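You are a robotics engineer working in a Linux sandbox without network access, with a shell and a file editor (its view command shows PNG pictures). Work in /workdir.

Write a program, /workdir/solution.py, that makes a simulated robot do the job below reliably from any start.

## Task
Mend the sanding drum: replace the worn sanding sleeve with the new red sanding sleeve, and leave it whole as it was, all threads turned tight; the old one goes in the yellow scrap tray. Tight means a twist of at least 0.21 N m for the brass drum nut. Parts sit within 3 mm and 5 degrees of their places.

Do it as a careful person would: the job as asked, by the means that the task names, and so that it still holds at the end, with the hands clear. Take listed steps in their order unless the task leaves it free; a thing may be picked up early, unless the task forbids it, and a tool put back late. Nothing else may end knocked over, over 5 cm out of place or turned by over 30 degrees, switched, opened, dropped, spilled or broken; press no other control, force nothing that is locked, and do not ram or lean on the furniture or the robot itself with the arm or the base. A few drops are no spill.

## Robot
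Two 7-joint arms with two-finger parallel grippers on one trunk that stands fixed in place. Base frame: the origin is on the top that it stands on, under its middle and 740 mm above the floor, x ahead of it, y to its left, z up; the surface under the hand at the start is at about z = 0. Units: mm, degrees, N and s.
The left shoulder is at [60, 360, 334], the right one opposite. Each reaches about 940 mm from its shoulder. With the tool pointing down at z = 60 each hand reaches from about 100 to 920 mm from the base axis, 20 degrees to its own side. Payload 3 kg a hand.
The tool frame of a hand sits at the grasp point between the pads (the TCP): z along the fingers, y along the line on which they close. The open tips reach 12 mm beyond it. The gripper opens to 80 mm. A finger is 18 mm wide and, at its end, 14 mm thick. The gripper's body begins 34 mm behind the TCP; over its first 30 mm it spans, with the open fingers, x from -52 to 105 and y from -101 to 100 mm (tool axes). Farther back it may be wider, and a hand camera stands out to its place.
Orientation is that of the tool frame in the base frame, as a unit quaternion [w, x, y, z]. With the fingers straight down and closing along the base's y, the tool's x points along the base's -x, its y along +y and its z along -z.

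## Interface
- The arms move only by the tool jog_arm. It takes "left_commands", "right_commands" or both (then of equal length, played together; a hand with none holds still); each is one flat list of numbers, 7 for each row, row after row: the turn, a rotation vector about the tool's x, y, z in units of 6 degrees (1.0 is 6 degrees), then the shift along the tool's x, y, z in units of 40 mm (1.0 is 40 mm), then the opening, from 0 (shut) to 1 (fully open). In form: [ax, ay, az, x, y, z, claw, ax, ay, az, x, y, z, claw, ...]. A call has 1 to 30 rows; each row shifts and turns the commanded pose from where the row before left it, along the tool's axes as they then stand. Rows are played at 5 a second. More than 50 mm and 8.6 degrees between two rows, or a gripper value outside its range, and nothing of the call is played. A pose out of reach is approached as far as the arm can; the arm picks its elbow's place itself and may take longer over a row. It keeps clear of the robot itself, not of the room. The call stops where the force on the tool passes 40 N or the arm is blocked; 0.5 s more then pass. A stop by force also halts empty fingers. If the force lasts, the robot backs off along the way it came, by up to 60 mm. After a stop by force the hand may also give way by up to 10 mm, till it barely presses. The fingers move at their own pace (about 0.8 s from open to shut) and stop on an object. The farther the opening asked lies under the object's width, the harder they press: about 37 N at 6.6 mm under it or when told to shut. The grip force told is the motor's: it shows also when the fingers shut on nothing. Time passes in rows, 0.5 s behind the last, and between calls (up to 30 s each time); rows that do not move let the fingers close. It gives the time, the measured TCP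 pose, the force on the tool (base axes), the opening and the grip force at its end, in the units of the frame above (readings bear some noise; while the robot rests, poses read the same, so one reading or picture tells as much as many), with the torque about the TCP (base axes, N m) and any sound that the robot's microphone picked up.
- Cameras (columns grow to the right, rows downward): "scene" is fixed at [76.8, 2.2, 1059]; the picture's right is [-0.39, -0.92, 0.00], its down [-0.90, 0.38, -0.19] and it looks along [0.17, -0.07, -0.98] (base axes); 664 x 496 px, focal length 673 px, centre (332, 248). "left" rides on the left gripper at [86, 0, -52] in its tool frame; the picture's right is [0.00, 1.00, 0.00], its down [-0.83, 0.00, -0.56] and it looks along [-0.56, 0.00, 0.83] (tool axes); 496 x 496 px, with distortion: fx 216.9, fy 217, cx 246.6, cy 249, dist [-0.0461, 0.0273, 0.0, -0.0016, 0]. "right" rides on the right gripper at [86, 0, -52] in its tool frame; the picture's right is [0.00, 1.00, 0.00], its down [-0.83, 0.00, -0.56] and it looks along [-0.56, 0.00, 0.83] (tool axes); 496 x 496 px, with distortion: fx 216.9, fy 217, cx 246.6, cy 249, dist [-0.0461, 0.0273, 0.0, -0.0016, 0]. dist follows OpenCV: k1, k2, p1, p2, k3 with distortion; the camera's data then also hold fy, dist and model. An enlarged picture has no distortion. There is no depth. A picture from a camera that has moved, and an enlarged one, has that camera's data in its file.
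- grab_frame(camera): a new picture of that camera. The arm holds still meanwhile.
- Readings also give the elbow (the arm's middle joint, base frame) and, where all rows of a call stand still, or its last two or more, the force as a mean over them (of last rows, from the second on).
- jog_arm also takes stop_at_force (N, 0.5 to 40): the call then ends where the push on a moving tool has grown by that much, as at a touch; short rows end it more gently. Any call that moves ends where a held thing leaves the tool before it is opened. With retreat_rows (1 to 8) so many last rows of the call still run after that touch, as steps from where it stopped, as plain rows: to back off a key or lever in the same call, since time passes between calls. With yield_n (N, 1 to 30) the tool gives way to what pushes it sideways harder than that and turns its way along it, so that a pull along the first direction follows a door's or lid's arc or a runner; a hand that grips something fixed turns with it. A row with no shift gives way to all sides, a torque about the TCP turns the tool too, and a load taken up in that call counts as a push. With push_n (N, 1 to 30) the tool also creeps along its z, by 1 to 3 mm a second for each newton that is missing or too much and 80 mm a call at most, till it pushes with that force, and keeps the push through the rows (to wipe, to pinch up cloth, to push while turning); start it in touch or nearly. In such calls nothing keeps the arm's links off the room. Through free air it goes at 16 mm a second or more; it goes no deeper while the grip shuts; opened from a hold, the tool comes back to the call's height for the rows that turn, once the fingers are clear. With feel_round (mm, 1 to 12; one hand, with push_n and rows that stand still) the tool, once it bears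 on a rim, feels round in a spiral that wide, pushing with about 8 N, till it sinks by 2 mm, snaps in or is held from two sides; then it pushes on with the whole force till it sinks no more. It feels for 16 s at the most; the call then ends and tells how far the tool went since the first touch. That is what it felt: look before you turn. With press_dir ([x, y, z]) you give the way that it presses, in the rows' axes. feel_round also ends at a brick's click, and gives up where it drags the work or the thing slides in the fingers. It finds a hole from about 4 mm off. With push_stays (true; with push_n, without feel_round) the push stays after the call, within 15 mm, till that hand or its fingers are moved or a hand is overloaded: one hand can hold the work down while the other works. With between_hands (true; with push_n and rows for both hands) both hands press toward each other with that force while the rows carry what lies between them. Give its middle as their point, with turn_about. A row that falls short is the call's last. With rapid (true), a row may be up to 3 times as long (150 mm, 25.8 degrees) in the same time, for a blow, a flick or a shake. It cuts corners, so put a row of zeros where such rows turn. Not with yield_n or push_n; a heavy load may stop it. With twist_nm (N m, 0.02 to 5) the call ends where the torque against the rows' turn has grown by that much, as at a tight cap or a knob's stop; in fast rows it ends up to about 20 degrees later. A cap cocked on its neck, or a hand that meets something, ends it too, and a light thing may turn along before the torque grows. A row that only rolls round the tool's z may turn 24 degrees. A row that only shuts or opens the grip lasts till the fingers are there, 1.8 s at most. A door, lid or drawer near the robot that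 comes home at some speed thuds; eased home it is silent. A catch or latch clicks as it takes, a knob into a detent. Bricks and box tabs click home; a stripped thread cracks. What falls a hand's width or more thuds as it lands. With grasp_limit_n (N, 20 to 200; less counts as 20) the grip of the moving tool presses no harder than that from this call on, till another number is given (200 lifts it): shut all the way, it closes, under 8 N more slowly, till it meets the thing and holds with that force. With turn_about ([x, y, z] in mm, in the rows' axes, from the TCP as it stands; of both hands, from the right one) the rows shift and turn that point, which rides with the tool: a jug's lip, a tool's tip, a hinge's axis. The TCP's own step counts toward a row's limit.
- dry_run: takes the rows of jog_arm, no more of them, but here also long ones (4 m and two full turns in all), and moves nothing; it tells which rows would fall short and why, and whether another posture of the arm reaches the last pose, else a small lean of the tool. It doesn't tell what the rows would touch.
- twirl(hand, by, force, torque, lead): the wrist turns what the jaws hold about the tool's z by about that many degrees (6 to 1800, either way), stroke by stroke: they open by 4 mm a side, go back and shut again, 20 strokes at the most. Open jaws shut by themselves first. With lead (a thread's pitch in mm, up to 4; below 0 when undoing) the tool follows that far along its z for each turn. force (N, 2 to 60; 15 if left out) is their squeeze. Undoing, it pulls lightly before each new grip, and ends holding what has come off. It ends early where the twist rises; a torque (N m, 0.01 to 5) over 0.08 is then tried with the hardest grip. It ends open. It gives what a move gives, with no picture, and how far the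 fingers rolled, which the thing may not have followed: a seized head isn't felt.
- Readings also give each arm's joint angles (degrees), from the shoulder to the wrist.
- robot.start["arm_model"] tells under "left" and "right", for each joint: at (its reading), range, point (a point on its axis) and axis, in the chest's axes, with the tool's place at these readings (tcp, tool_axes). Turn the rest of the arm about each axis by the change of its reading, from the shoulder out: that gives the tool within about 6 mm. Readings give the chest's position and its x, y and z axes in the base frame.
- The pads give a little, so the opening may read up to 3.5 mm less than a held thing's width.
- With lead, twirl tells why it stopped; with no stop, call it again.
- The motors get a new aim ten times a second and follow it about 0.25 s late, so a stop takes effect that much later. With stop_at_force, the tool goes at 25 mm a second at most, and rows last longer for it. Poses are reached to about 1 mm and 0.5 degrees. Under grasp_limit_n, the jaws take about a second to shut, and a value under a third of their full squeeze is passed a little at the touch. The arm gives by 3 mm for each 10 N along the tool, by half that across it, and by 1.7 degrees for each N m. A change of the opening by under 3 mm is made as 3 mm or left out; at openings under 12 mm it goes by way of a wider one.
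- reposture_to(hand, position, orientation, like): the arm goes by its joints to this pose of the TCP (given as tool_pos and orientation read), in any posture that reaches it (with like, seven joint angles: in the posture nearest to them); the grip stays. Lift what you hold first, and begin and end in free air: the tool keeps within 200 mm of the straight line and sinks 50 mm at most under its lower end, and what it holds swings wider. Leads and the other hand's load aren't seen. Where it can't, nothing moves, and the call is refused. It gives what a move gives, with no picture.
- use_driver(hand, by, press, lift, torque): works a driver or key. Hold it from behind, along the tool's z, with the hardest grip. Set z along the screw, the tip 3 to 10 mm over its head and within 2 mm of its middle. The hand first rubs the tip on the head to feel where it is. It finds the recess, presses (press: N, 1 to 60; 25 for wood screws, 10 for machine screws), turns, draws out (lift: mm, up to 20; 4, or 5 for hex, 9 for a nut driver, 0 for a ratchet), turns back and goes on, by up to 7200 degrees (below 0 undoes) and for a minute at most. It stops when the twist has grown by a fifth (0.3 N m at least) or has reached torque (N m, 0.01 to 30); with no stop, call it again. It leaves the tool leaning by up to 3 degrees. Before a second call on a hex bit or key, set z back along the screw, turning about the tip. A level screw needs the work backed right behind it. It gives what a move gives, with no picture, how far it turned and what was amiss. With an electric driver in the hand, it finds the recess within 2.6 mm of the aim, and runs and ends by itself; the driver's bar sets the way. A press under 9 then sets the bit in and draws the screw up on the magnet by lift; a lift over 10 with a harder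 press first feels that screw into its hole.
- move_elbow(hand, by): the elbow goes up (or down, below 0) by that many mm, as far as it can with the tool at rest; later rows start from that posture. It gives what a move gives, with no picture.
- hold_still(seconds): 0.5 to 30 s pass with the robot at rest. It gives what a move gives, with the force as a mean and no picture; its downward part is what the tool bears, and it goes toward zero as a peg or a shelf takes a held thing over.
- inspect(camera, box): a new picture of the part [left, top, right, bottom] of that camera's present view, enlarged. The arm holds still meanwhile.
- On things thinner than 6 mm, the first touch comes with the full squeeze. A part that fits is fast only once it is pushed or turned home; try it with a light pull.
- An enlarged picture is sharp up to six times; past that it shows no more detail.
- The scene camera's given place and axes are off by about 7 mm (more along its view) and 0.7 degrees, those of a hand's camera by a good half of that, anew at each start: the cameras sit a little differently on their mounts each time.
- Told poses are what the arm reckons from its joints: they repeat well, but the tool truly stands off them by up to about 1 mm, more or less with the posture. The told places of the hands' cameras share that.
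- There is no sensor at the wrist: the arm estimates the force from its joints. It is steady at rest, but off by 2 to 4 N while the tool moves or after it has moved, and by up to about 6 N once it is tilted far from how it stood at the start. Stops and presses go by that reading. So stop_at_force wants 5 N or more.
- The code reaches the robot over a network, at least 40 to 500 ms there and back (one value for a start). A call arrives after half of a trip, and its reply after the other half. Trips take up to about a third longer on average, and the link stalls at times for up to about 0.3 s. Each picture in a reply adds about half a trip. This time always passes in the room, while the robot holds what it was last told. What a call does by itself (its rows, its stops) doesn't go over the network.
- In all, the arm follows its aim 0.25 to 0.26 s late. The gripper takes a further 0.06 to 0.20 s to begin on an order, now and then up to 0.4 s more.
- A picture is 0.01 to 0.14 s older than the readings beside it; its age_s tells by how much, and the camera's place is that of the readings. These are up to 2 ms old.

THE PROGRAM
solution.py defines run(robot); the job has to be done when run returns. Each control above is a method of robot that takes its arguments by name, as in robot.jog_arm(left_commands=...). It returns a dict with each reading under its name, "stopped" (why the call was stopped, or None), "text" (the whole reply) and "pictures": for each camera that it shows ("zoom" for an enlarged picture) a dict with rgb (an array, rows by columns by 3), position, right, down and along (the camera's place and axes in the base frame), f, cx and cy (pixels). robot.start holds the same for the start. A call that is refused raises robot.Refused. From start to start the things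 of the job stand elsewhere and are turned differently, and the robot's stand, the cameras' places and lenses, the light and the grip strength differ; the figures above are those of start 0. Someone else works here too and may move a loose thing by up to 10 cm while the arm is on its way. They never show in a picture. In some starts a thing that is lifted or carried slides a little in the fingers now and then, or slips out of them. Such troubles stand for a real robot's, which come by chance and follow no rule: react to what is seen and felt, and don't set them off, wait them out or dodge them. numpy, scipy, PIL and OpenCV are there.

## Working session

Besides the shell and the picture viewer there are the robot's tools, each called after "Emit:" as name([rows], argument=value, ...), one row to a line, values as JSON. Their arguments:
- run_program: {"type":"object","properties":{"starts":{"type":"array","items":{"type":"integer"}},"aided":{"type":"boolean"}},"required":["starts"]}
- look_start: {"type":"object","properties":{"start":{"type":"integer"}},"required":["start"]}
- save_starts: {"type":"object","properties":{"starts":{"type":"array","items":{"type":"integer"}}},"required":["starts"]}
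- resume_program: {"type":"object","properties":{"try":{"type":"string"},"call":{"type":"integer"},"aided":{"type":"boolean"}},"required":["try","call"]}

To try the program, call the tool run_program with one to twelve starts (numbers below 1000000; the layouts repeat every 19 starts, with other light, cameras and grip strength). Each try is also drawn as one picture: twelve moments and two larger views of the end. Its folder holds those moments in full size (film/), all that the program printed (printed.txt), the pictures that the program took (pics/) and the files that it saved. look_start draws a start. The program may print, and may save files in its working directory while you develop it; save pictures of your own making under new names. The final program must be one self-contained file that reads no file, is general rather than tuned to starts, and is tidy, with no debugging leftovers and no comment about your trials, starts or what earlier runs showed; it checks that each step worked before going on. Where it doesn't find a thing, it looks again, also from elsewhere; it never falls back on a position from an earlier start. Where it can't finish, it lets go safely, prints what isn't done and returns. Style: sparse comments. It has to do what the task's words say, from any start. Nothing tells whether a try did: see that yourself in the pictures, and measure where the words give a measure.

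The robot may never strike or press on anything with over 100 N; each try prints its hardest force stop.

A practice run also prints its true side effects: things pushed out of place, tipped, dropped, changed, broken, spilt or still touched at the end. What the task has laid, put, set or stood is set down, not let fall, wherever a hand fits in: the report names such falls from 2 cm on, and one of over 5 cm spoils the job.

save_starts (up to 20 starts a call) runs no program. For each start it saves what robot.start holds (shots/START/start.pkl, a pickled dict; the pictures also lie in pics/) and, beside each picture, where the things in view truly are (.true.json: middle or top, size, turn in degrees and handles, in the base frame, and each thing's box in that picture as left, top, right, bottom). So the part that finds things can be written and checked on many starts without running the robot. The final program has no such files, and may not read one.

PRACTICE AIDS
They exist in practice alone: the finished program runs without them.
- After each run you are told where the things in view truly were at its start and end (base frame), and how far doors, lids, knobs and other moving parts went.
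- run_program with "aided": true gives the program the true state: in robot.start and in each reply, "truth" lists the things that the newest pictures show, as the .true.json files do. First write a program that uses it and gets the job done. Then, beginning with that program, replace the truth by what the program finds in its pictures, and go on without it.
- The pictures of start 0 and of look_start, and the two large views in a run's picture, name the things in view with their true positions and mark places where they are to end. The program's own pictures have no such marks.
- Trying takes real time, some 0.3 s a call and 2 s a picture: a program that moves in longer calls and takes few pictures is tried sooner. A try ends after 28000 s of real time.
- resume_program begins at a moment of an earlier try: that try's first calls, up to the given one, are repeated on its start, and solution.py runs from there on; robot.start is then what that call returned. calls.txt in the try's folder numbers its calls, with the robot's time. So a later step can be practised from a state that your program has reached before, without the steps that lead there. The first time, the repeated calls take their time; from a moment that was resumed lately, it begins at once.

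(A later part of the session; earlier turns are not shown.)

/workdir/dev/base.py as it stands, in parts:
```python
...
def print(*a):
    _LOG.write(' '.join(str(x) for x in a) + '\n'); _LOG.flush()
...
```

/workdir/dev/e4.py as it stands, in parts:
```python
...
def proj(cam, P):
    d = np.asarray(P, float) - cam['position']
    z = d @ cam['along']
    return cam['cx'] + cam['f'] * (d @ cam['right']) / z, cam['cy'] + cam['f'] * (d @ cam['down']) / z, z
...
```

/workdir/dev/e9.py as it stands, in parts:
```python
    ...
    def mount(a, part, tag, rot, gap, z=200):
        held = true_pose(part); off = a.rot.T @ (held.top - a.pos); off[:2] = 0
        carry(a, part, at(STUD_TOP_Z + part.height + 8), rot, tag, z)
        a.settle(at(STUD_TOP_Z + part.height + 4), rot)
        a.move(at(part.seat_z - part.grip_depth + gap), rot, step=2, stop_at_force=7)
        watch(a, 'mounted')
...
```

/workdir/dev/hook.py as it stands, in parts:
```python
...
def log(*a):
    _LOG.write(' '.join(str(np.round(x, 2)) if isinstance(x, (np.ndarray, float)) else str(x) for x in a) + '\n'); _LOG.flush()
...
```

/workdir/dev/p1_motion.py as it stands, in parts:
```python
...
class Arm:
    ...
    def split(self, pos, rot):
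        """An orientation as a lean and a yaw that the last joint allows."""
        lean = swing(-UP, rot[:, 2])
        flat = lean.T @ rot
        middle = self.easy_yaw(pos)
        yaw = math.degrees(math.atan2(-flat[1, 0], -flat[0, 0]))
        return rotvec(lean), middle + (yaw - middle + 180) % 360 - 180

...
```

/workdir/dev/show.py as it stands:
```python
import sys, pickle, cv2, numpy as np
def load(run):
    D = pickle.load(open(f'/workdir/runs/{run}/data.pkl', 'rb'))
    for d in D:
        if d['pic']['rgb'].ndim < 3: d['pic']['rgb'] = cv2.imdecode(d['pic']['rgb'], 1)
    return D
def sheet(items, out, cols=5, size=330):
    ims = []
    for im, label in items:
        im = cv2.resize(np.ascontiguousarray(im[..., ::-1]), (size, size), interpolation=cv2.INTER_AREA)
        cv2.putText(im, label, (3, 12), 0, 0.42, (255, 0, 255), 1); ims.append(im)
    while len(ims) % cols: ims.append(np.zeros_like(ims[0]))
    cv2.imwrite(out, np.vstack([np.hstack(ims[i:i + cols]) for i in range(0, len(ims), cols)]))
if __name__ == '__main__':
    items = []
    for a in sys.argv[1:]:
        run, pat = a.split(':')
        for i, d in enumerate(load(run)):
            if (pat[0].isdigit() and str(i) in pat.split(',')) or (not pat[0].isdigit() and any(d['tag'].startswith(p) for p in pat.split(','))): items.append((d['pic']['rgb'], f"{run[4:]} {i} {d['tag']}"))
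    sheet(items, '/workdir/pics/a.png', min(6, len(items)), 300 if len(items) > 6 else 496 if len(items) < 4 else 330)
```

```bash
cd /workdir; for s in 23 24 34 36; do echo "== $s"; grep -E '^#|MOVED|sound|heard|thud|stopped|red grasp' runs/010_start$s/log.txt | cut -c1-130 | sed 's/  */ /g' | awk '!/^#/ || /lift25|over|mounted|down/' | tail -22; done; grep -l MOVED runs/010*/log.txt
```

```text
== 23
MOVED sanding drum [339.0, 1.0, 77.0] [338.0, 2.0, 77.0]
# washer lift25 off [0.04 0.81 9.7 ] tilt 0 w 21.1 z 150.7 c [342.0, 12.0, 141.0] t 151.3
# washer over off [0.09 0.5 9.3 ] tilt 0 w 21.1 z 42.3 c [262.0, -110.0, 33.0] t 155.1
158 l jog_a {'stop_at_force': 6} p [ 261.8 -109.8 27.4] F [0.4 0.6 0.1] Mz -0.05 w 21.1 q [36, 32, 25, 131, -35, 23, -19] N[262,
# washer down off [-0.11 0.26 9.4 ] tilt 0 w 21.1 z 27.4 c [262.0, -110.0, 18.0] t 158.5
# worn sleeve lift25 off [ 0.11 0.4 25.2 ] tilt 0 w 53.3 z 135.2 c [341.0, 12.0, 110.0] t 184.8
# worn sleeve over off [-2.00e-02 2.20e-01 2.55e+01] tilt 1 w 53.3 z 81.5 c [310.0, 206.0, 56.0] t 189.1
192 r jog_a {'stop_at_force': 6} p [309.2 205.2 66.3] F [ 0.3 -0.6 2.7] Mz 0.1 w 53.3 q [51, 35, 14, 111, -14, 34, -35] N[266, -
# worn sleeve down off [ 0.16 0.23 25.3 ] tilt 0 w 53.3 z 66.3 c [309.0, 205.0, 41.0] t 192.5
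red grasp 0 -105
# red sleeve lift25 off [1.0e-02 2.4e-01 2.2e+01] tilt 0 w 52.9 z 84.0 c [289.0, -176.0, 62.0] t 219.2
# red sleeve over off [-0.42 0.44 21.4 ] tilt 0 w 52.9 z 200.4 c [343.0, 12.0, 179.0] t 224.8
233 l jog_a {'stop_at_force': 7} p [341.5 11.7 149.5] F [-0.4 -1.2 -1.1] Mz -0.11 w 51.8 q [11, 3, 39, 147, -4, 30, -41] N[266, -
# red sleeve mounted off [ 0.29 0.47 22.5 ] tilt 2 w 51.8 z 149.5 c [342.0, 12.0, 127.0] t 233.4
# washer lift25 off [ 0.16 -0.35 35.1 ] tilt 0 w 29.2 z 53.1 c [263.0, -110.0, 18.0] t 251.8
# washer over off [-129.73 -66.2 143.46] tilt 0 w 29.2 z 162.3 c [263.0, -110.0, 18.0] t 256.3
264 l jog_a {'stop_at_force': 7} p [341.4 12.1 143.5] F [-2.1 -0.5 -3. ] Mz 0.0 w 29.2 q [9, 4, 40, 147, -6, 29, -40] N[342, 13, 
# washer mounted off [-130.52 -64.8 124.78] tilt 0 w 29.2 z 143.5 c [263.0, -110.0, 18.0] t 264.0
# nut lift25 off [-0.95 0.84 4.5 ] tilt 0 w 28.9 z 168.5 c [341.0, 12.0, 164.0] t 280.2
# nut over off [ 0.39 -0.76 8.7 ] tilt 0 w 28.5 z 166.7 c [342.0, 11.0, 158.0] t 287.8
294 l jog_a {'stop_at_force': 7} p [341.5 11.8 158. ] F [ 0.1 0.3 -0.8] Mz 0.06 w 28.5 q [11, 1, 39, 147, -2, 31, 96] N[342, 11,
# nut mounted off [ 0.24 -0.9 8. ] tilt 0 w 28.5 z 158.0 c [342.0, 11.0, 150.0] t 294.4
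== 24
# nut down off [ 0.43 -0.51 8.9 ] tilt 0 w 28.6 z 29.9 c [278.0, -92.0, 21.0] t 143.4
# washer lift25 off [-0.46 -0.06 9.7 ] tilt 0 w 20.5 z 151.7 c [271.0, 45.0, 142.0] t 163.7
# washer over off [ 0.04 -0.28 9.9 ] tilt 1 w 20.5 z 42.9 c [342.0, -111.0, 33.0] t 167.8
172 l jog_a {'stop_at_force': 6} p [ 342.6 -110.3 27.7] F [0.8 0.4 1.1] Mz 0.13 w 20.5 q [46, 32, 10, 125, -14, 23, -35] N[278, 
# washer down off [-0.81 -0.4 9.7 ] tilt 0 w 20.5 z 27.7 c [342.0, -111.0, 18.0] t 171.8
# worn sleeve lift25 off [-0.43 0.18 24.6 ] tilt 0 w 52.4 z 134.6 c [271.0, 45.0, 110.0] t 200.8
# worn sleeve over off [-0.58 -0.15 30.4 ] tilt 0 w 52.1 z 81.4 c [310.0, 206.0, 51.0] t 205.3
209 r jog_a {'stop_at_force': 6} p [309.9 205.1 71.8] F [ 0. -0.3 1.9] Mz 0.06 w 52.1 q [60, 34, 6, 111, -6, 34, -41] N[278, -9
# worn sleeve down off [1.10e-01 3.00e-02 3.08e+01] tilt 0 w 52.1 z 71.8 c [310.0, 205.0, 41.0] t 208.8
red grasp 0 -120
# red sleeve lift25 off [ 0.06 -0.34 22.2 ] tilt 0 w 52.1 z 84.2 c [272.0, -180.0, 62.0] t 237.9
# red sleeve over off [-0.08 0.42 22.4 ] tilt 0 w 52.1 z 199.4 c [271.0, 45.0, 177.0] t 244.3
# red sleeve mounted off [-0.31 -0.08 21.7 ] tilt 1 w 53.2 z 108.7 c [271.0, 45.0, 87.0] t 261.3
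# washer lift25 off [0.22 0.07 9.4 ] tilt 0 w 20.2 z 52.4 c [342.0, -110.0, 43.0] t 281.9
# washer over off [ 0.41 -0.6 10.1 ] tilt 0 w 20.0 z 161.1 c [270.0, 46.0, 151.0] t 286.7
298 l jog_a {'stop_at_force': 7} p [271. 45.5 126.5] F [ 0.4 -0.7 2. ] Mz 0.09 w 20.0 q [33, -3, 23, 160, 3, 23, -47] N[278, -9
# washer mounted off [ 0.51 -0.09 9.5 ] tilt 0 w 20.0 z 126.5 c [271.0, 46.0, 117.0] t 297.5
# nut lift25 off [ 0.02 -0.01 5.5 ] tilt 0 w 28.6 z 51.5 c [278.0, -92.0, 46.0] t 318.6
326 l jog_a p [272.4 44.6 166.3] F [ 0.6 -0.7 1.5] Mz 0.03 w 0.0 q [27, -12, 31, 159, 11, 31, 86] N[254, -59, 49]t155 W[271, 46
# nut over off [ 79.24 -69.72 117.01] tilt 155 w 0.0 z 166.3 c [254.0, -59.0, 49.0] t 325.6
334 l jog_a {'stop_at_force': 7} p [270.7 44.5 153.5] F [-0.4 1.5 2.4] Mz -0.01 w 0.0 q [26, -9, 32, 159, 10, 29, 87] N[263, -1
# nut mounted off [ 113.45 -129.3 132.05] tilt 180 w 0.0 z 153.5 c [263.0, -127.0, 21.0] t 333.9
== 34
# nut down off [-0.08 -0.31 4.6 ] tilt 0 w 29.0 z 25.6 c [233.0, -229.0, 21.0] t 111.8
# washer lift25 off [ 0.24 -0.43 9.6 ] tilt 0 w 21.1 z 151.6 c [335.0, -32.0, 142.0] t 125.9
# washer over off [ 0.25 -0.31 9.7 ] tilt 0 w 21.1 z 41.7 c [233.0, -283.0, 32.0] t 130.6
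133 l jog_a {'stop_at_force': 6} p [ 233.7 -283.1 27.4] F [0.5 0.1 0.2] Mz -0.05 w 21.1 q [57, 48, 19, 96, -22, 39, -62] N[233, 
# washer down off [0.35 0.13 9.4 ] tilt 0 w 21.1 z 27.4 c [234.0, -283.0, 18.0] t 133.4
# worn sleeve lift25 off [-0.33 -0.16 25.5 ] tilt 0 w 52.7 z 135.5 c [336.0, -32.0, 110.0] t 152.8
# worn sleeve over off [-0.45 -0.27 24.4 ] tilt 0 w 52.6 z 81.4 c [308.0, 177.0, 57.0] t 156.6
159 r jog_a {'stop_at_force': 6} p [307.6 176.6 66.1] F [ 1. -0.2 0.5] Mz -0.01 w 52.6 q [50, 32, 14, 117, -14, 31, -35] N[233,
# worn sleeve down off [-0.28 -0.49 25.1 ] tilt 0 w 52.6 z 66.1 c [308.0, 177.0, 41.0] t 159.2
red grasp 0 -120
# red sleeve lift25 off [ 0.26 -0.4 21.6 ] tilt 0 w 52.9 z 84.6 c [225.0, -125.0, 63.0] t 179.8
# red sleeve over off [-0.72 0.05 22.5 ] tilt 0 w 52.9 z 198.5 c [336.0, -33.0, 176.0] t 184.5
# red sleeve mounted off [ 0.07 0.23 22. ] tilt 0 w 53.5 z 107.0 c [336.0, -32.0, 85.0] t 197.7
# washer lift25 off [ 0.1 0.26 10.4 ] tilt 0 w 21.1 z 52.4 c [234.0, -283.0, 42.0] t 209.0
# washer over off [ 0.24 0.2 10.5 ] tilt 0 w 21.1 z 161.5 c [336.0, -31.0, 151.0] t 213.3
221 l jog_a {'stop_at_force': 7} p [336.5 -32.7 127.1] F [-0.9 -0.6 0.6] Mz 0.21 w 21.1 q [36, 10, 17, 141, -7, 28, -40] N[233, -
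# washer mounted off [-0.39 -0.5 10.1 ] tilt 0 w 21.1 z 127.1 c [336.0, -33.0, 117.0] t 221.0
# nut lift25 off [-0.25 -0.67 5.2 ] tilt 0 w 29.0 z 50.2 c [232.0, -229.0, 45.0] t 233.6
238 l jog_a p [ 264.6 -169.7 174.8] F [-1.4 -0.3 1.1] Mz -0.02 w 0.0 q [49, 16, 20, 123, -8, 41, 3] N[258, -185, 21]t0 W[336, -
# nut over off [-11.93 -10.41 153.89] tilt 0 w 0.0 z 174.8 c [258.0, -185.0, 21.0] t 237.5
246 l jog_a {'stop_at_force': 7} p [335.7 -31.8 153.4] F [-0.3 0.2 1.4] Mz 0.05 w 0.0 q [48, 6, 6, 141, -1, 32, 95] N[258, -185,
# nut mounted off [157.76 -67.5 132.63] tilt 0 w 0.0 z 153.4 c [258.0, -185.0, 21.0] t 245.8
== 36
# red sleeve over off [35.44 9.68 63.1 ] tilt 22 w 52.6 z 198.4 c [332.0, -32.0, 126.0] t 196.6
206 l jog_a {'stop_at_force': 7} p [321.7 -28.9 148. ] F [ 0.1 -0.1 0.5] Mz 0.07 w 52.6 q [31, 4, 25, 147, 72, 19, -112] N[326, -
# red sleeve mounted off [10. 10.68 19.64] tilt 22 w 52.6 z 148.0 c [332.0, -32.0, 126.0] t 205.7
MOVED sanding drum [326.0, -39.0, 77.0] [331.0, -40.0, 77.0]
# washer lift25 off [-0.31 0.64 9.4 ] tilt 0 w 20.7 z 52.4 c [244.0, -290.0, 43.0] t 222.6
MOVED sanding drum [331.0, -40.0, 77.0] [331.0, -40.0, 76.0]
# washer over off [-0.87 0.65 9.62] tilt 3 w 19.8 z 173.6 c [323.0, -33.0, 164.0] t 228.6
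MOVED sanding drum [331.0, -40.0, 76.0] [331.0, -40.0, 77.0]
230 l jog_a p [322.4 -31.5 173.5] F [-2. 0.3 4.7] Mz 0.0 w 19.8 q [38, 2, 17, 143, -1, 33, -43] N[326, -164, 21]t0 W[323, -32,
MOVED sanding drum [331.0, -40.0, 77.0] [332.0, -40.0, 76.0]
MOVED sanding drum [332.0, -40.0, 76.0] [332.0, -40.0, 77.0]
231 l jog_a p [323. -32.9 174.9] F [ 1.1 -0.8 1.8] Mz -0.09 w 19.8 q [38, 2, 17, 143, -2, 33, -42] N[326, -164, 21]t0 W[323, -3
232 l jog_a p [324.1 -32.8 173.1] F [-0.8 -0.4 5.6] Mz -0.09 w 19.8 q [38, 2, 17, 143, -2, 33, -43] N[326, -164, 21]t0 W[324, -3
233 l jog_a {'stop_at_force': 7} p [324.1 -33. 173.5] F [-0.3 -0.2 5.5] Mz -0.09 w 19.8 q [38, 2, 17, 142, -2, 33, -43] N[326, -
# washer mounted off [-0.97 -0.12 9.5 ] tilt 4 w 19.8 z 173.5 c [324.0, -34.0, 164.0] t 233.3
# nut lift25 off [0.21 0.03 5.6 ] tilt 0 w 29.3 z 50.6 c [327.0, -164.0, 45.0] t 245.7
# nut over off [0.3 0.15 4.9 ] tilt 0 w 29.3 z 170.9 c [322.0, -30.0, 166.0] t 252.7
MOVED sanding drum [332.0, -40.0, 77.0] [332.0, -40.0, 76.0]
MOVED sanding drum [332.0, -40.0, 76.0] [332.0, -40.0, 77.0]
255 l jog_a p [321.9 -30.4 167.5] F [ 0.8 -0.8 -0.3] Mz 0.01 w 29.5 q [47, 2, 8, 143, 0, 34, 95] N[321, -31, 165]t1 W[247, -49, 1
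257 l jog_a {'stop_at_force': 7} p [321.6 -30.3 167.8] F [-0.7 -0.6 2.6] Mz 0.0 w 29.5 q [47, 2, 8, 143, 0, 34, 95] N[321, -31, 1
# nut mounted off [ 0.89 -0.16 2.8 ] tilt 1 w 29.5 z 167.8 c [321.0, -31.0, 165.0] t 257.0
runs/010_start22/log.txt
runs/010_start23/log.txt
runs/010_start25/log.txt
runs/010_start28/log.txt
runs/010_start30/log.txt
runs/010_start32/log.txt
runs/010_start36/log.txt
runs/010_start37/log.txt
```

```bash
cd /workdir; f(){ sed -E 's/ q \[[^]]*\]//; s/jog_a //; s/  */ /g; s/stop_at_force/saf/' | cut -c1-230; }; echo == 23; grep -v '^   pic' runs/010_start23/log.txt | awk '/# nut lift25/{c++} c==1' | head -24 | f; echo == 36;  grep -v '^   pic' runs/010_start36/log.txt | awk '/red grasp/{c++} c==1' | head -20 | f; echo == slips; grep -h -E 'w 0.0 ' runs/010_start{24,34}/log.txt | grep stopped | sed -E 's/.*R\[[^]]*\]t[0-9]+//' | head
```

```text
== 23
# nut lift25 off [ 0.32 -0.22 34.8 ] tilt 0 w 29.6 z 173.8 c [342.0, 12.0, 139.0] t 122.8
124 l p [342.1 12.3 173.6] F [ 0.3 0.8 -0.9] Mz -0.06 w 0.0 N[342, 12, 139]t0 W[342, 12, 117]t0 O[342, 12, 85]t0 R[289, -176, 37]t0 stopped in row 1 (left hand): the held thing left the tool; the commanded pose is now the measured
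# nut up off [ 0.46 -0.22 34.6 ] tilt 0 w 0.0 z 173.6 c [342.0, 12.0, 139.0] t 123.5
130 l p [ 229.8 -272.1 39.7] F [-0.8 1.6 0.1] Mz 0.02 w 0.0 N[342, 12, 139]t0 W[342, 12, 117]t0 O[342, 12, 85]t0 R[289, -176, 37]t0 
# nut over off [ 239.15 -190.47 -98.45] tilt 0 w 0.0 z 39.7 c [342.0, 12.0, 139.0] t 130.4
134 l {'saf': 6} p [ 229.2 -271.4 23.9] F [-0.4 -0.4 1.9] Mz -0.03 w 0.0 N[342, 12, 139]t0 W[342, 12, 117]t0 O[342, 12, 85]t0 R[289, -176, 37]t0 stopped in row 10 (left hand): the force on the tool changed by as much as was asked;
# nut down off [ 239.36 -189.58 -114.25] tilt 0 w 0.0 z 23.9 c [342.0, 12.0, 139.0] t 133.9
135 l p [ 229.2 -271.5 23.9] F [-0.4 -1.1 1.4] Mz -0.03 w 46.2 N[342, 12, 139]t0 W[342, 12, 117]t0 O[342, 12, 85]t0 R[289, -176, 37]t0 
137 l p [ 229.9 -271.2 84. ] F [ 1.7 -0.4 -1.8] Mz -0.17 w 46.6 N[342, 12, 139]t0 W[342, 12, 117]t0 O[342, 12, 85]t0 R[289, -176, 37]t0 
140 l p [341.2 12.4 170.4] F [-0.5 0.5 -0.8] Mz -0.05 w 42.5 N[342, 12, 139]t0 W[342, 12, 117]t0 O[342, 12, 85]t0 R[289, -176, 37]t0 
142 l p [342. 12.5 145. ] F [ 0.3 -0.2 -0.7] Mz 0.07 w 42.5 N[342, 12, 139]t0 W[342, 12, 117]t0 O[342, 12, 85]t0 R[289, -176, 37]t0 
144 l {'saf': 8} p [342.8 11.7 127. ] F [0.8 0. 0.5] Mz 0.05 w 42.5 N[342, 12, 139]t0 W[342, 12, 117]t0 O[342, 12, 85]t0 R[289, -176, 37]t0 
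145 l p [341.7 11.9 127.1] F [ 1.7 -0.2 0. ] Mz -0.01 w 42.5 N[342, 12, 139]t0 W[342, 12, 117]t0 O[342, 12, 85]t0 R[289, -176, 37]t0 
146 l p [341.8 12. 127. ] F [ 1.5 -0.2 0.2] Mz -0.02 w 42.5 N[342, 12, 139]t0 W[342, 12, 117]t0 O[342, 12, 85]t0 R[289, -176, 37]t0 
148 l {'grasp_limit_n': 200} p [341.8 11.8 126.7] F [ 2. -0.3 0.5] Mz -0.04 w 21.1 N[342, 12, 139]t0 W[342, 12, 117]t0 O[342, 12, 85]t0 R[289, -176, 37]t0 
149 l hold_ {'seconds': 0.5} p [341.8 11.8 126.7] F [ 1.8 -0.1 0.2] Mz -0.02 w 21.1 N[342, 12, 139]t0 W[342, 12, 117]t0 O[342, 12, 85]t0 R[289, -176, 37]t0 
# washer grasp off [0.21 0.19 9.7 ] tilt 0 w 21.1 z 126.7 c [342.0, 12.0, 117.0] t 149.3
MOVED sanding drum [339.0, 1.0, 77.0] [338.0, 2.0, 77.0]
151 l p [341.2 12. 150.7] F [-2.7 2.2 -3.4] Mz -0.03 w 21.1 N[342, 12, 160]t0 W[342, 12, 141]t0 O[341, 13, 85]t0 R[289, -176, 37]t0 
# washer lift25 off [0.04 0.81 9.7 ] tilt 0 w 21.1 z 150.7 c [342.0, 12.0, 141.0] t 151.3
153 l p [342.3 11.7 175.7] F [ 0.6 -0.7 -2.8] Mz -0.02 w 21.1 N[343, 12, 185]t0 W[343, 11, 166]t0 O[341, 13, 85]t0 R[289, -176, 37]t0 
# washer up off [-0.64 0.78 9.7 ] tilt 0 w 21.1 z 175.7 c [343.0, 11.0, 166.0] t 152.6
155 l p [ 261.5 -109.9 42.3] F [-0.7 -0.1 -1.7] Mz 0.0 w 21.1 N[262, -110, 52]t0 W[262, -110, 33]t0 O[341, 13, 85]t0 R[289, -176, 37]t0 
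# washer over off [0.09 0.5 9.3 ] tilt 0 w 21.1 z 42.3 c [262.0, -110.0, 33.0] t 155.1
== 36
red grasp -30 -120
181 l p [ 164.2 -223.2 93.8] F [ 1. 0.8 -1.6] Mz -0.02 w 75.7 N[326, -164, 21]t0 W[245, -290, 18]t0 O[311, 205, 41]t0 R[177, -243, 34]t23 
182 l p [ 165.7 -234.6 70. ] F [0.3 0.9 0.9] Mz -0.09 w 75.7 N[326, -164, 21]t0 W[245, -290, 18]t0 O[311, 205, 41]t0 R[177, -243, 34]t23 
184 l {'saf': 8} p [ 168.1 -242.9 54.5] F [0.5 1. 0. ] Mz -0.02 w 75.7 N[326, -164, 21]t0 W[245, -290, 18]t0 O[311, 205, 41]t0 R[177, -243, 34]t23 
184 l p [ 169.3 -243.3 54.7] F [0.8 1. 0.3] Mz 0.02 w 75.7 N[326, -164, 21]t0 W[245, -290, 18]t0 O[311, 205, 41]t0 R[177, -243, 34]t23 
185 l p [ 168.1 -242.7 54.5] F [ 1.9 2. -0.6] Mz -0.05 w 75.7 N[326, -164, 21]t0 W[245, -290, 18]t0 O[311, 205, 41]t0 R[177, -243, 34]t23 
186 l p [ 168.7 -242.7 53.9] F [ 0.6 1.6 -1.9] Mz -0.07 w 75.7 N[326, -164, 21]t0 W[245, -290, 18]t0 O[311, 205, 41]t0 R[177, -243, 34]t23 
187 l p [ 168.1 -243.7 53.9] F [ 0.2 1.5 -0.9] Mz 0.12 w 75.7 N[326, -164, 21]t0 W[245, -290, 18]t0 O[311, 205, 41]t0 R[177, -243, 34]t23 
188 l {'grasp_limit_n': 22} p [ 167.6 -243.3 54.1] F [0.9 0.7 0.2] Mz -0.22 w 52.6 N[326, -164, 21]t0 W[245, -290, 18]t0 O[311, 205, 41]t0 R[177, -243, 34]t23 
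189 l hold_ {'seconds': 0.5} p [ 167.7 -243.3 54.1] F [ 0.8 1.2 -0.1] Mz -0.22 w 52.6 N[326, -164, 21]t0 W[245, -290, 18]t0 O[311, 205, 41]t0 R[177, -243, 34]t23 
# red sleeve grasp off [11.51 0.47 18.92] tilt 23 w 52.6 z 54.1 c [177.0, -243.0, 34.0] t 189.3
191 l p [ 167.8 -243.6 79.2] F [ 0.5 0.5 -0.8] Mz -0.07 w 52.6 N[326, -164, 21]t0 W[245, -290, 18]t0 O[311, 205, 41]t0 R[177, -244, 56]t22 
# red sleeve lift25 off [11.81 -0.29 21.99] tilt 22 w 52.6 z 79.2 c [177.0, -244.0, 56.0] t 190.8
193 l p [ 168.7 -242.8 204.9] F [ 1.3 -0.1 -1.9] Mz -0.19 w 52.6 N[326, -164, 21]t0 W[245, -290, 18]t0 O[311, 205, 41]t0 R[178, -243, 181]t22 
# red sleeve up off [12.24 -0.59 22.53] tilt 22 w 52.6 z 204.9 c [178.0, -243.0, 181.0] t 192.8
195 l p [299.2 -39.7 229.3] F [ 0.5 0.5 -0.7] Mz -0.01 w 52.6 N[326, -164, 21]t0 W[245, -290, 18]t0 O[311, 205, 41]t0 R[309, -40, 205]t22 
# red sleeve hub off [12.64 -0.29 22.95] tilt 22 w 52.6 z 229.3 c [309.0, -40.0, 205.0] t 194.8
197 l p [322.8 -29.6 198.4] F [0.5 0. 0.5] Mz 0.03 w 52.6 N[326, -164, 21]t0 W[245, -290, 18]t0 O[311, 205, 41]t0 R[332, -32, 126]t22 
# red sleeve over off [35.44 9.68 63.1 ] tilt 22 w 52.6 z 198.4 c [332.0, -32.0, 126.0] t 196.6
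197 l p [321.8 -29. 195.7] F [0.7 1.5 1.3] Mz 0.1 w 52.6 N[326, -164, 21]t0 W[245, -290, 18]t0 O[311, 205, 41]t0 R[332, -32, 126]t22 
== slips
 heard: thud|stopped in row 18 (left hand): the held thing left the tool; the commanded pose is now the measured one
 stopped in row 7 (left hand): the force on the tool changed by as much as was asked; the commanded pose now lies on the row's line, as far along as the tool got
 heard: thud|stopped in row 8 (left hand): the held thing left the tool; the commanded pose is now the measured one
 stopped in row 8 (left hand): the force on the tool changed by as much as was asked; the commanded pose now lies on the row's line, as far along as the tool got
```

```bash
cd /workdir; python3 - <<'E'
import re,glob
for f in sorted(glob.glob('runs/010_*/log.txt')):
    out=[];prev=None
    for l in open(f):
        m=re.match(r'# (.*) (grasp|lift25|up|hub|over|down|mounted) off \[(.*?)\] tilt (\d+) w ([\d.]+)',l)
        if m:
            off=[float(v) for v in m[3].split()]
            if m[2]=='grasp': base=off; bt=int(m[4]); prev=off
            elif max(abs(a-b) for a,b in zip(off,prev))>1.8: out.append(f"{m[1][:4]}/{m[2]} {[round(a-b,1) for a,b in zip(off,prev)]} t{m[4]}")
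            prev=off
        if l.startswith('MOVED') and 'sanding drum [' not in l: out.append(l.strip())
    print(f[5:16],out[:6])
E
```

```text
010_start20 ['nut/lift25 [0.1, 0.3, 14.5] t0']
010_start21 []
010_start22 []
010_start23 ['nut/lift25 [0.6, -0.2, 29.9] t0', 'nut/over [238.7, -190.2, -133.1] t0', 'nut/down [0.2, 0.9, -15.8] t0', 'wash/lift25 [-0.2, 0.1, 25.3] t0', 'wash/up [1.1, 0.4, 121.3] t0', 'wash/over [-131.0, -66.2, -12.9] t0']
010_start24 ['nut/over [0.4, 0.1, 4.9] t0', 'worn/over [-0.7, -0.2, 5.5] t0', 'nut/over [78.8, -70.1, 111.4] t155', 'nut/mounted [34.2, -59.6, 15.0] t180']
010_start25 ['MOVED part nut [ 180.  -222.    29.8] [ 246.  -253.    29.8]']
010_start28 ['nut/over [1.9, -0.6, 0.8] t0']
010_start30 ['MOVED part red sleeve [296. -76.  62.] [ 306. -140.   62.]', 'MOVED part red sleeve [ 306. -140.   62.] [ 310. -163.   62.]']
010_start32 ['worn/up [-0.7, -0.7, 4.3] t0', 'wash/over [0.1, 1.3, 3.3] t0']
010_start34 ['nut/over [-11.3, -10.4, 149.1] t0', 'nut/mounted [169.7, -57.1, -21.3] t0']
010_start36 ['red /lift25 [0.3, -0.8, 3.1] t22', 'red /over [22.8, 10.0, 40.2] t22', 'red /mounted [-25.4, 1.0, -43.5] t22', 'nut/mounted [0.6, -0.3, -2.1] t1']
010_start37 ['MOVED part red sleeve [ 268. -159.   62.] [ 232. -108.   62.]']
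```

```bash
cd /workdir; f(){ sed -E 's/ q \[[^]]*\]//; s/jog_a //; s/  */ /g; s/stop_at_force/saf/; s/ F \[[^]]*\] Mz [^ ]*//' | cut -c1-200; }; echo == 20; grep -v '^   pic' runs/010_start20/log.txt | grep -B3 -A5 '# nut lift25 off \[ *[-0-9.]* *[-0-9.]* *\(1[0-9]\|2[0-9]\)' | f; echo; echo == 36;  grep -v '^   pic' runs/010_start36/log.txt | grep -A1 '# red sleeve hub' | sed -E 's/.*R\[/R[/'; echo == 24; grep -v '^   pic' runs/010_start24/log.txt | grep -B6 -A1 '# nut over off \[ 79' | f;  echo == 30; grep -v '^   pic' runs/010_start30/log.txt | grep -A8 'red grasp' | f;  echo == 25; grep -v '^   pic' runs/010_start25/log.txt | grep -B3 'MOVED part' | f
```

```text
== 20
261 r hold_ {'seconds': 0.5} p [178.7 124.7 25.2] w 29.0 N[178, 125, 21]t0 W[303, -109, 117]t0 O[259, 206, 41]t0 R[303, -109, 85]t0 
# nut grasp off [-0.05 -0.74 4.2 ] tilt 0 w 29.0 z 25.2 c [178.0, 125.0, 21.0] t 260.6
262 r p [178.5 124.8 50.7] w 28.3 N[178, 125, 32]t0 W[303, -109, 117]t0 O[259, 206, 41]t0 R[303, -109, 85]t0 
# nut lift25 off [ 0.03 -0.48 18.7 ] tilt 0 w 28.3 z 50.7 c [178.0, 125.0, 32.0] t 262.3
264 r p [178.2 124.9 175.3] w 28.3 N[178, 125, 157]t0 W[303, -109, 117]t0 O[259, 206, 41]t0 R[303, -109, 85]t0 
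# nut up off [ 0.09 -0.17 18.3 ] tilt 0 w 28.3 z 175.3 c [178.0, 125.0, 157.0] t 264.4
267 r p [ 303.6 -108.2 166. ] w 28.3 N[303, -108, 147]t2 W[303, -109, 117]t0 O[259, 206, 41]t0 R[303, -109, 85]t0 
# nut over off [-0.26 -0.61 19. ] tilt 2 w 28.3 z 166.0 c [303.0, -108.0, 147.0] t 266.7
268 r p [ 303.6 -108.7 161.7] w 28.3 N[303, -108, 143]t3 W[303, -109, 117]t0 O[259, 206, 41]t0 R[303, -109, 85]t0 

== 36
# red sleeve hub off [12.64 -0.29 22.95] tilt 22 w 52.6 z 229.3 c [309.0, -40.0, 205.0] t 194.8
R[332, -32, 126]t22 
== 24
# nut grasp off [-0.18 0.05 5.3 ] tilt 0 w 28.6 z 26.3 c [278.0, -92.0, 21.0] t 316.5
319 l p [278. -92. 51.5] w 28.6 N[278, -92, 46]t0 W[271, 46, 117]t0 O[309, 205, 41]t0 R[271, 45, 85]t0 
# nut lift25 off [ 0.02 -0.01 5.5 ] tilt 0 w 28.6 z 51.5 c [278.0, -92.0, 46.0] t 318.6
321 l p [277.7 -92.5 174.6] w 28.6 N[278, -92, 169]t0 W[271, 46, 117]t0 O[309, 205, 41]t0 R[271, 45, 85]t0 
# nut up off [0.46 0.38 5.6 ] tilt 0 w 28.6 z 174.6 c [278.0, -92.0, 169.0] t 321.1
326 l p [272.4 44.6 166.3] w 0.0 N[254, -59, 49]t155 W[271, 46, 117]t0 O[309, 205, 41]t0 R[271, 45, 85]t0 heard: thud|stopped in row 18 (left hand): the held thing left the tool; the commanded pose is
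# nut over off [ 79.24 -69.72 117.01] tilt 155 w 0.0 z 166.3 c [254.0, -59.0, 49.0] t 325.6
328 l p [270.4 45.1 162.1] w 0.0 N[263, -127, 21]t180 W[271, 46, 117]t0 O[309, 205, 41]t0 R[271, 45, 85]t0 
== 30
red grasp 0 -105
182 l p [295.2 -75.9 103.3] w 76.2 N[262, -240, 21]t0 W[230, -204, 18]t0 O[310, 255, 41]t0 R[306, -136, 37]t0 
MOVED part red sleeve [296. -76. 62.] [ 306. -140. 62.]
185 l p [ 306.6 -139.8 104. ] w 76.2 N[262, -240, 21]t0 W[230, -204, 18]t0 O[310, 255, 41]t0 R[310, -163, 37]t0 
MOVED part red sleeve [ 306. -140. 62.] [ 310. -163. 62.]
187 l p [ 310. -162.7 104.6] w 76.2 N[262, -240, 21]t0 W[230, -204, 18]t0 O[310, 255, 41]t0 R[310, -163, 37]t0 
188 l p [ 310.3 -163.3 77.3] w 76.2 N[262, -240, 21]t0 W[230, -204, 18]t0 O[310, 255, 41]t0 R[310, -163, 37]t0 
190 l {'saf': 8} p [ 309.7 -163.1 57.8] w 76.2 N[262, -240, 21]t0 W[230, -204, 18]t0 O[310, 255, 41]t0 R[310, -163, 37]t0 
190 l p [ 310. -162.7 59. ] w 76.2 N[262, -240, 21]t0 W[230, -204, 18]t0 O[310, 255, 41]t0 R[310, -163, 37]t0 
== 25
233 l p [241.4 53.9 126.2] w 39.9 N[180, -222, 21]t0 W[241, 54, 117]t0 O[261, 255, 41]t0 R[241, 54, 85]t0 
234 l p [241.5 54.5 176.1] w 39.9 N[180, -222, 21]t0 W[241, 54, 117]t0 O[261, 255, 41]t0 R[241, 54, 85]t0 
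237 l p [ 179.1 -221.9 70.4] w 51.9 N[239, -250, 21]t0 W[241, 54, 117]t0 O[261, 255, 41]t0 R[241, 54, 85]t0 
MOVED part nut [ 180. -222. 29.8] [ 246. -253. 29.8]
```

```bash
cd /workdir; mkdir -p dev/old; cp dev/p1_motion.py dev/p3_plan.py dev/old/
cat > dev/a_base.py <<'E'
"""Replaces the worn sleeve of a sanding drum that stands in a vice."""
import math
from dataclasses import dataclass

import cv2
import numpy as np
from scipy import ndimage
from scipy.optimize import least_squares
from scipy.spatial.transform import Rotation

UP = np.array([0.0, 0.0, 1.0])

# Sizes of the kit in mm; heights are above the bench.
BOARD_Z, VICE_Z, CORE_Z, STUD_Z = 12.0, 56.0, 111.0, 141.0
TRAY_FLOOR_Z, TRAY_RIM_Z, TRAY_HALF = 16.0, 42.0, 65.0
PITCH = 1.25


class Trouble(Exception):
    """A step that did not work."""


@dataclass(frozen=True)
class Part:
    """A round part; depths are measured from its top face."""
    name: str
    colour: str
    cylinders: tuple  # radius, upper depth, lower depth
    bores: tuple = ()  # radius, depth
    seat_z: float = 0.0  # of the top face when the part is on the drum
    grip_depth: float = 0.0

    @property
    def radius(self):
        return max(c[0] for c in self.cylinders)

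    @property
    def height(self):
        return max(c[2] for c in self.cylinders)

    @property
    def reversible(self):
        return len(self.cylinders) == 1


TUBE = ((27.0, 0, 50),), ((25.0, 0), (25.0, 50))
NUT = Part("nut", "brass", ((14.6, 0, 17),), ((4.2, 0), (4.2, 17)), 140.0, 4.0)
WASHER = Part("washer", "steel", ((10.0, 0, 9), (27.0, 9, 12)), ((4.3, 0), (4.3, 12)), 123.0, -3.8)
WORN = Part("worn sleeve", "tan", *TUBE, 110.0, 0.0)
RED = Part("red sleeve", "red", *TUBE, 110.0, 3.0)
BLUE = Part("blue sleeve", "blue", *TUBE)
CORE = Part("core", "black", ((4.0, 0.8, 30), (24.0, 31, 81), (27.0, 81, 84)), (), STUD_Z)


def drum_with(parts):
    """The drum as one shape, with these parts in their places."""
    cylinders, bores = [], []
    for part in (CORE, *parts):
        depth = STUD_Z - part.seat_z
        cylinders += [(r, a + depth, b + depth) for r, a, b in part.cylinders]
        bores += [(r, a + depth) for r, a in part.bores[:1] if r > 10]
    return Part("drum", "", tuple(cylinders), tuple(bores), STUD_Z)


def unit(v):
    return np.asarray(v, float) / np.linalg.norm(v)


def distance(a, b):
    return float(np.linalg.norm(np.subtract(a, b)))


def angle(a, b):
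    return math.degrees(math.acos(np.clip(a @ b, -1, 1)))


def turn(degrees):
    return Rotation.from_rotvec(degrees, degrees=True).as_matrix()


def rotvec(rot):
    return Rotation.from_matrix(rot).as_rotvec(degrees=True)


def swing(a, b):
    """The shortest rotation that takes direction a to direction b."""
    normal = np.cross(a, b)
    if np.linalg.norm(normal) < 1e-9:
        normal = np.cross(a, [1.0, 0.3, 0.1])
    return turn(unit(normal) * angle(a, b))


def down(yaw):
    return turn([0, 0, yaw]) @ np.diag([-1.0, 1.0, -1.0])


def at(xy, z):
    return np.array([xy[0], xy[1], z], float)


@dataclass
class Pose:
    """Where a round part is: the middle of its top face and its axis."""
    top: np.ndarray
    axis: np.ndarray

    @property
    def tilt(self):
        return angle(self.axis, UP)

    def middle(self, part):
        return self.top - self.axis * part.height / 2

    def reversed(self, part):
        return Pose(self.top - self.axis * part.height, -self.axis)

    def moved(self, pos, rot):
        return Pose(pos + rot @ self.top, rot @ self.axis)

    def seen_from(self, pos, rot):
        return Pose(rot.T @ (self.top - pos), rot.T @ self.axis)


def upright(xy, z):
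    return Pose(at(xy, z), UP)


def material(part, pose, inset=0.0, count=16):
    """Points on the rims of a part, or that far inside them."""
    t = np.arange(count) * 2 * math.pi / count
    rings = [np.column_stack([(r - inset) * np.cos(t), (r - inset) * np.sin(t), np.full(count, -depth)])
             for r, a, b in part.cylinders for depth in np.linspace(a + inset, b - inset, 3)]
    return np.vstack(rings) @ swing(UP, pose.axis).T + pose.top


def box_points(x, y, z, spacing):
    axes = [np.linspace(lo, hi, math.ceil((hi - lo) / spacing) + 1) for lo, hi in (x, y, z)]
    points = np.stack(np.meshgrid(*axes), -1).reshape(-1, 3)
    return points[((points == points.min(0)) | (points == points.max(0))).any(1)]


def finger_boxes(opening):
    half = opening / 2
    boxes = [box_points((-9, 9), (half, half + 14), (-10, 12), 8),
             box_points((-10, 10), (half + 4, half + 36), (-34, -10), 12)]
    return boxes + [box * [1, -1, 1] for box in boxes]


HAND_BODY = np.vstack([box_points((-52, 36), (-101, 101), (-110, -34), 20),
                       box_points((36, 105), (-22, 22), (-80, -34), 15),
                       box_points((-50, 50), (-50, 50), (-260, -110), 30)])


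E
cat > dev/b_vision.py <<'E'
class View:
    """A pinhole picture from a hand camera."""

    def __init__(self, picture, pos, rot, opening, mount):
        self.rgb = np.asarray(picture["rgb"], np.uint8)
        self.smooth = cv2.GaussianBlur(self.rgb.astype(np.float32), (0, 0), 1.1)
        self.f, self.centre = picture["f"], np.array([picture["cx"], picture["cy"]])
        self.pos, self.rot = pos, rot
        self.told_eye = np.array(picture["position"], float)
        self.told_axes = np.column_stack([picture[k] for k in ("right", "down", "along")])
        self.correct(mount)
        self.blind = np.zeros(self.rgb.shape[:2], np.uint8)
        for box in finger_boxes(opening):
            self.cover(box @ rot.T + pos)

    def correct(self, mount):
        """Applies the shift and turn by which the camera sits off on its mount."""
        self.eye = self.told_eye + self.rot @ mount[:3]
        self.axes = turn(self.rot @ mount[3:]) @ self.told_axes

    def cover(self, points):
        pixels = np.clip(self.project(points), -5000, 5000).astype(np.int32)
        cv2.fillConvexPoly(self.blind, cv2.convexHull(pixels), 1)

    def project(self, points):
        local = (points - self.eye) @ self.axes
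        return self.centre + self.f * local[..., :2] / np.maximum(local[..., 2:], 1.0)

    def scale(self, point):
        return self.f / max((point - self.eye) @ self.axes[:, 2], 1.0)

    def on_plane(self, pixels, z):
        rays = np.concatenate([(pixels - self.centre) / self.f, np.ones_like(pixels[..., :1])], -1) @ self.axes.T
        return self.eye + rays * (z - self.eye[2]) / np.minimum(rays[..., 2:], -1e-3)

    def pick(self, image, pixels, outside=0):
        size = np.array(image.shape[1::-1])
        index = np.round(pixels).astype(int)
        inside = ((index >= 0) & (index < size)).all(-1)
        index = np.clip(index, 0, size - 1)
        return np.where(inside, image[index[..., 1], index[..., 0]], outside)

    def shows(self, pixels):
        return self.pick(self.blind, pixels, 1) == 0


def behind(points, eye, radius, upper, lower):
    """Which points a cylinder about the z axis hides from the eye."""
    ray = eye - points
    a = (ray[:, :2] ** 2).sum(1) + 1e-9
    b = (ray[:, :2] * points[:, :2]).sum(1) / a
    square = b * b - ((points[:, :2] ** 2).sum(1) - radius ** 2) / a
    half = np.sqrt(np.maximum(square, 0))
    slab = np.sort((np.array([[-upper], [-lower]]) - points[:, 2]) / (ray[:, 2] + 1e-9), axis=0)
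    return (square > 0) & (np.maximum(np.maximum(-b - half, slab[0]), 0) < np.minimum(half - b, slab[1]))


def outline(part, pose, view, spacing):
    """Points on the edges that the camera should see, and their normals in the picture."""
    frame = swing(UP, pose.axis)
    eye = frame.T @ (view.eye - pose.top)
    points, tangents = [], []
    circles = [(r, depth) for r, *depths in part.cylinders for depth in depths] + list(part.bores)
    for r, depth in circles:
        t = np.linspace(0, 2 * math.pi, max(20, int(2 * math.pi * r / spacing)), endpoint=False)
        points.append(np.column_stack([r * np.cos(t), r * np.sin(t), np.full(len(t), -depth)]))
        tangents.append(np.column_stack([-np.sin(t), np.cos(t), 0 * t]))
    for r, upper, lower in part.cylinders:
        if np.hypot(*eye[:2]) > r:
            depths = np.arange(upper + 1, lower - 0.5, spacing)
            for side in (-1, 1):
                t = math.atan2(eye[1], eye[0]) + side * math.acos(r / np.hypot(*eye[:2]))
                points.append([r * math.cos(t), r * math.sin(t), 0] - depths[:, None] * UP)
                tangents.append(np.tile(UP, (len(depths), 1)))
    points, tangents = np.vstack(points), np.vstack(tangents)
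    seen = ~np.any([behind(points, eye, r - 0.05, a + 0.05, b - 0.05) for r, a, b in part.cylinders], axis=0)
    points = points[seen] @ frame.T + pose.top
    pixels = view.project(points)
    along = view.project(points + 0.1 * tangents[seen] @ frame.T) - pixels
    normals = along[:, ::-1] * [1, -1] / (np.linalg.norm(along, axis=1, keepdims=True) + 1e-9)
    return points, pixels, normals


def match_edges(part, pose, view, reach):
    """For each outline point in sight: the point, its normal, the edge found and its weight."""
    points, pixels, normals = outline(part, pose, view, 1.5)
    shown = view.shows(pixels)
    points, pixels, normals = points[shown], pixels[shown], normals[shown]
    if not len(points):
        return points, normals, pixels, np.zeros(0)
    span = max(2.5, reach * view.scale(pose.top))
    steps = np.arange(-math.ceil(span) - 2, math.ceil(span) + 3)
    profile = 0
    for shift in (-2, 0, 2):
        line = (pixels + shift * normals[:, ::-1] * [1, -1])[:, None] + steps[:, None] * normals[:, None]
        profile = profile + cv2.remap(view.smooth, line.astype(np.float32), None, cv2.INTER_LINEAR,
                                      borderMode=cv2.BORDER_REPLICATE) / 3
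    contrast = np.linalg.norm(np.gradient(np.log(profile + 25), axis=1), axis=2)
    before, here, after = contrast[:, :-2], contrast[:, 1:-1], contrast[:, 2:]
    merit = (here >= before) * (here > after) * here / (here + 0.06) * np.exp(-(steps[1:-1] / span) ** 2)
    row, best = np.arange(len(points)), merit.argmax(1)
    a, b, c = before[row, best], here[row, best], after[row, best]
    offset = steps[1:-1][best] + np.clip(0.5 * (c - a) / np.maximum(2 * b - a - c, 1e-6), -0.5, 0.5)
    weight = np.clip((b - 0.012) / 0.025, 0, 1) * (merit[row, best] > 0)
    return points, normals, pixels + offset[:, None] * normals, weight


def misfit(view, points, normals, edges):
    """Distances in mm between outline points and their edges."""
    if not len(points):
        return np.zeros(0)
    return ((view.project(points) - edges) * normals).sum(1) / view.scale(points.mean(0))


def fit(part, pose, views, free="xyzab", reaches=(4, 3, 2, 1.2, 0.8, 0.6)):
    """Moves a pose till its outline lies on the edges; a and b are its tilts."""
    slots = ["xyzab".index(k) for k in free]
    for reach in reaches:
        matches = [match_edges(part, pose, view, reach) for view in views]
        pivot, frame = pose.middle(part), swing(UP, pose.axis)

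        def motion(values):
            full = np.zeros(5)
            full[slots] = values
            rot = turn(frame[:, :2] @ full[3:])
            return pivot + full[:3] - rot @ pivot, rot

        def residuals(values):
            shift, rot = motion(values)
            return np.concatenate([0.02 * values] + [weight * misfit(view, points @ rot.T + shift, normals, edges)
                                                     for view, (points, normals, edges, weight) in zip(views, matches)])

        values = least_squares(residuals, np.zeros(len(slots)), loss="cauchy", f_scale=reach / 3, max_nfev=6).x
        pose = pose.moved(*motion(values))
    return pose


def support(part, pose, views):
    """The share of a pose's outline that the pictures bear out."""
    found = total = 0.0
    for view in views:
        points, normals, edges, weight = match_edges(part, pose, view, 0.6)
        limit = max(0.55, 1.2 / view.scale(pose.top))
        found += (weight * (np.abs(misfit(view, points, normals, edges)) < limit)).sum()
        total += max(len(points), 0.5 * len(outline(part, pose, view, 1.5)[0]))
    return found / total


E
cat > dev/vt.py <<'E'
import sys, pickle
sys.path.insert(0, '/workdir/dev')
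exec(open('/workdir/dev/a_base.py').read() + open('/workdir/dev/b_vision.py').read())
from show import load, sheet
np.set_printoptions(precision=2, suppress=True, linewidth=160)
NAMES = {NUT: 'brass drum nut', WASHER: 'drum washer', WORN: 'worn sanding sleeve', RED: 'new red sanding sleeve', BLUE: 'blue sanding sleeve'}
def mkview(d, mount=np.zeros(6)):
    return View(d['pic'], d.get('pos', d.get('p')), d.get('rot', d.get('R')), d['width'], mount)
def tpose(d, part):
    t = d['truth'][NAMES[part]]
    a = turn([0, -t['tilt'], 0]) @ UP if (part is RED and t['tilt'] > 8) else UP
    return Pose(np.array(t['centre']) + a * part.height / 2 + ([0, 0, .5] if part is NUT else 0), a)
def draw(view, items):
    im = view.rgb.copy()
    im[view.blind > 0] = im[view.blind > 0] * 0.8 + np.array([0, 0, 50])
    for part, pose in items:
        pts, nrm, edges, w = match_edges(part, pose, view, 0.6)
        ok = (np.abs(misfit(view, pts, nrm, edges)) < max(0.55, 1.2 / view.scale(pose.top))) * w > 0.5
        for p, o in zip(view.project(pts), ok):
            cv2.circle(im, (int(p[0] * 8), int(p[1] * 8)), 10, (0, 255, 0) if o else (255, 0, 255), -1, shift=3)
    return im
E
cat > /tmp/t1.py <<'E'
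exec(open('/workdir/dev/vt.py').read())
import time
D=load('007_start0'); items=[]
for i in (2,3,5,6,7,9,10,11,15,17,20,26):
    d=D[i]; v=mkview(d); k=d['tag'].split()[0].rstrip('2')
    part={'nut':NUT,'washer':WASHER,'worn':WORN,'red':RED}[k]
    t=tpose(d,part); t0=time.time()
    p=fit(part,t,[v],'xyz',(5,4,3,2)); p=fit(part,p,[v],reaches=(2,1.2,.8,.6))
    s=support(part,p,[v]); print(i,d['tag'],v.rot.T@(p.top-t.top),round(p.tilt,1),round(s,2),round(time.time()-t0,2))
    items.append((draw(v,[(part,p)]),d['tag']))
sheet(items,'/workdir/pics/a.png',4,440)
E
python3 /tmp/t1.py
```

```text
2 nut look [ 0.57 -5.24 -4.03] 0.6 0.84 0.03
3 nut lifted [ 1.9  -3.24 -3.48] 0.5 0.83 0.02
5 nut parked [ 1.28 -3.97 -2.45] 0.7 0.88 0.02
6 washer look [ 1.33 -4.4  -2.44] 0.5 0.9 0.03
7 washer lifted [ 0.6  -4.15 -2.49] 0.2 0.94 0.03
9 washer parked [ 0.83 -4.43 -2.27] 0.3 0.79 0.03
10 worn look [-2.05  3.   -6.21] 0.3 0.97 0.03
11 worn lifted [-3.46  2.95 -2.68] 1.0 0.56 0.03
15 red look [ 0.57 -4.36 -3.16] 0.5 0.98 0.03
17 red held [-3.46 -4.38 -0.67] 1.0 0.77 0.03
20 red seated [-2.76 -3.56  3.66] 3.3 0.79 0.03
26 washer seated [ 1.02 -3.95 -2.41] 0.2 0.88 0.03
```

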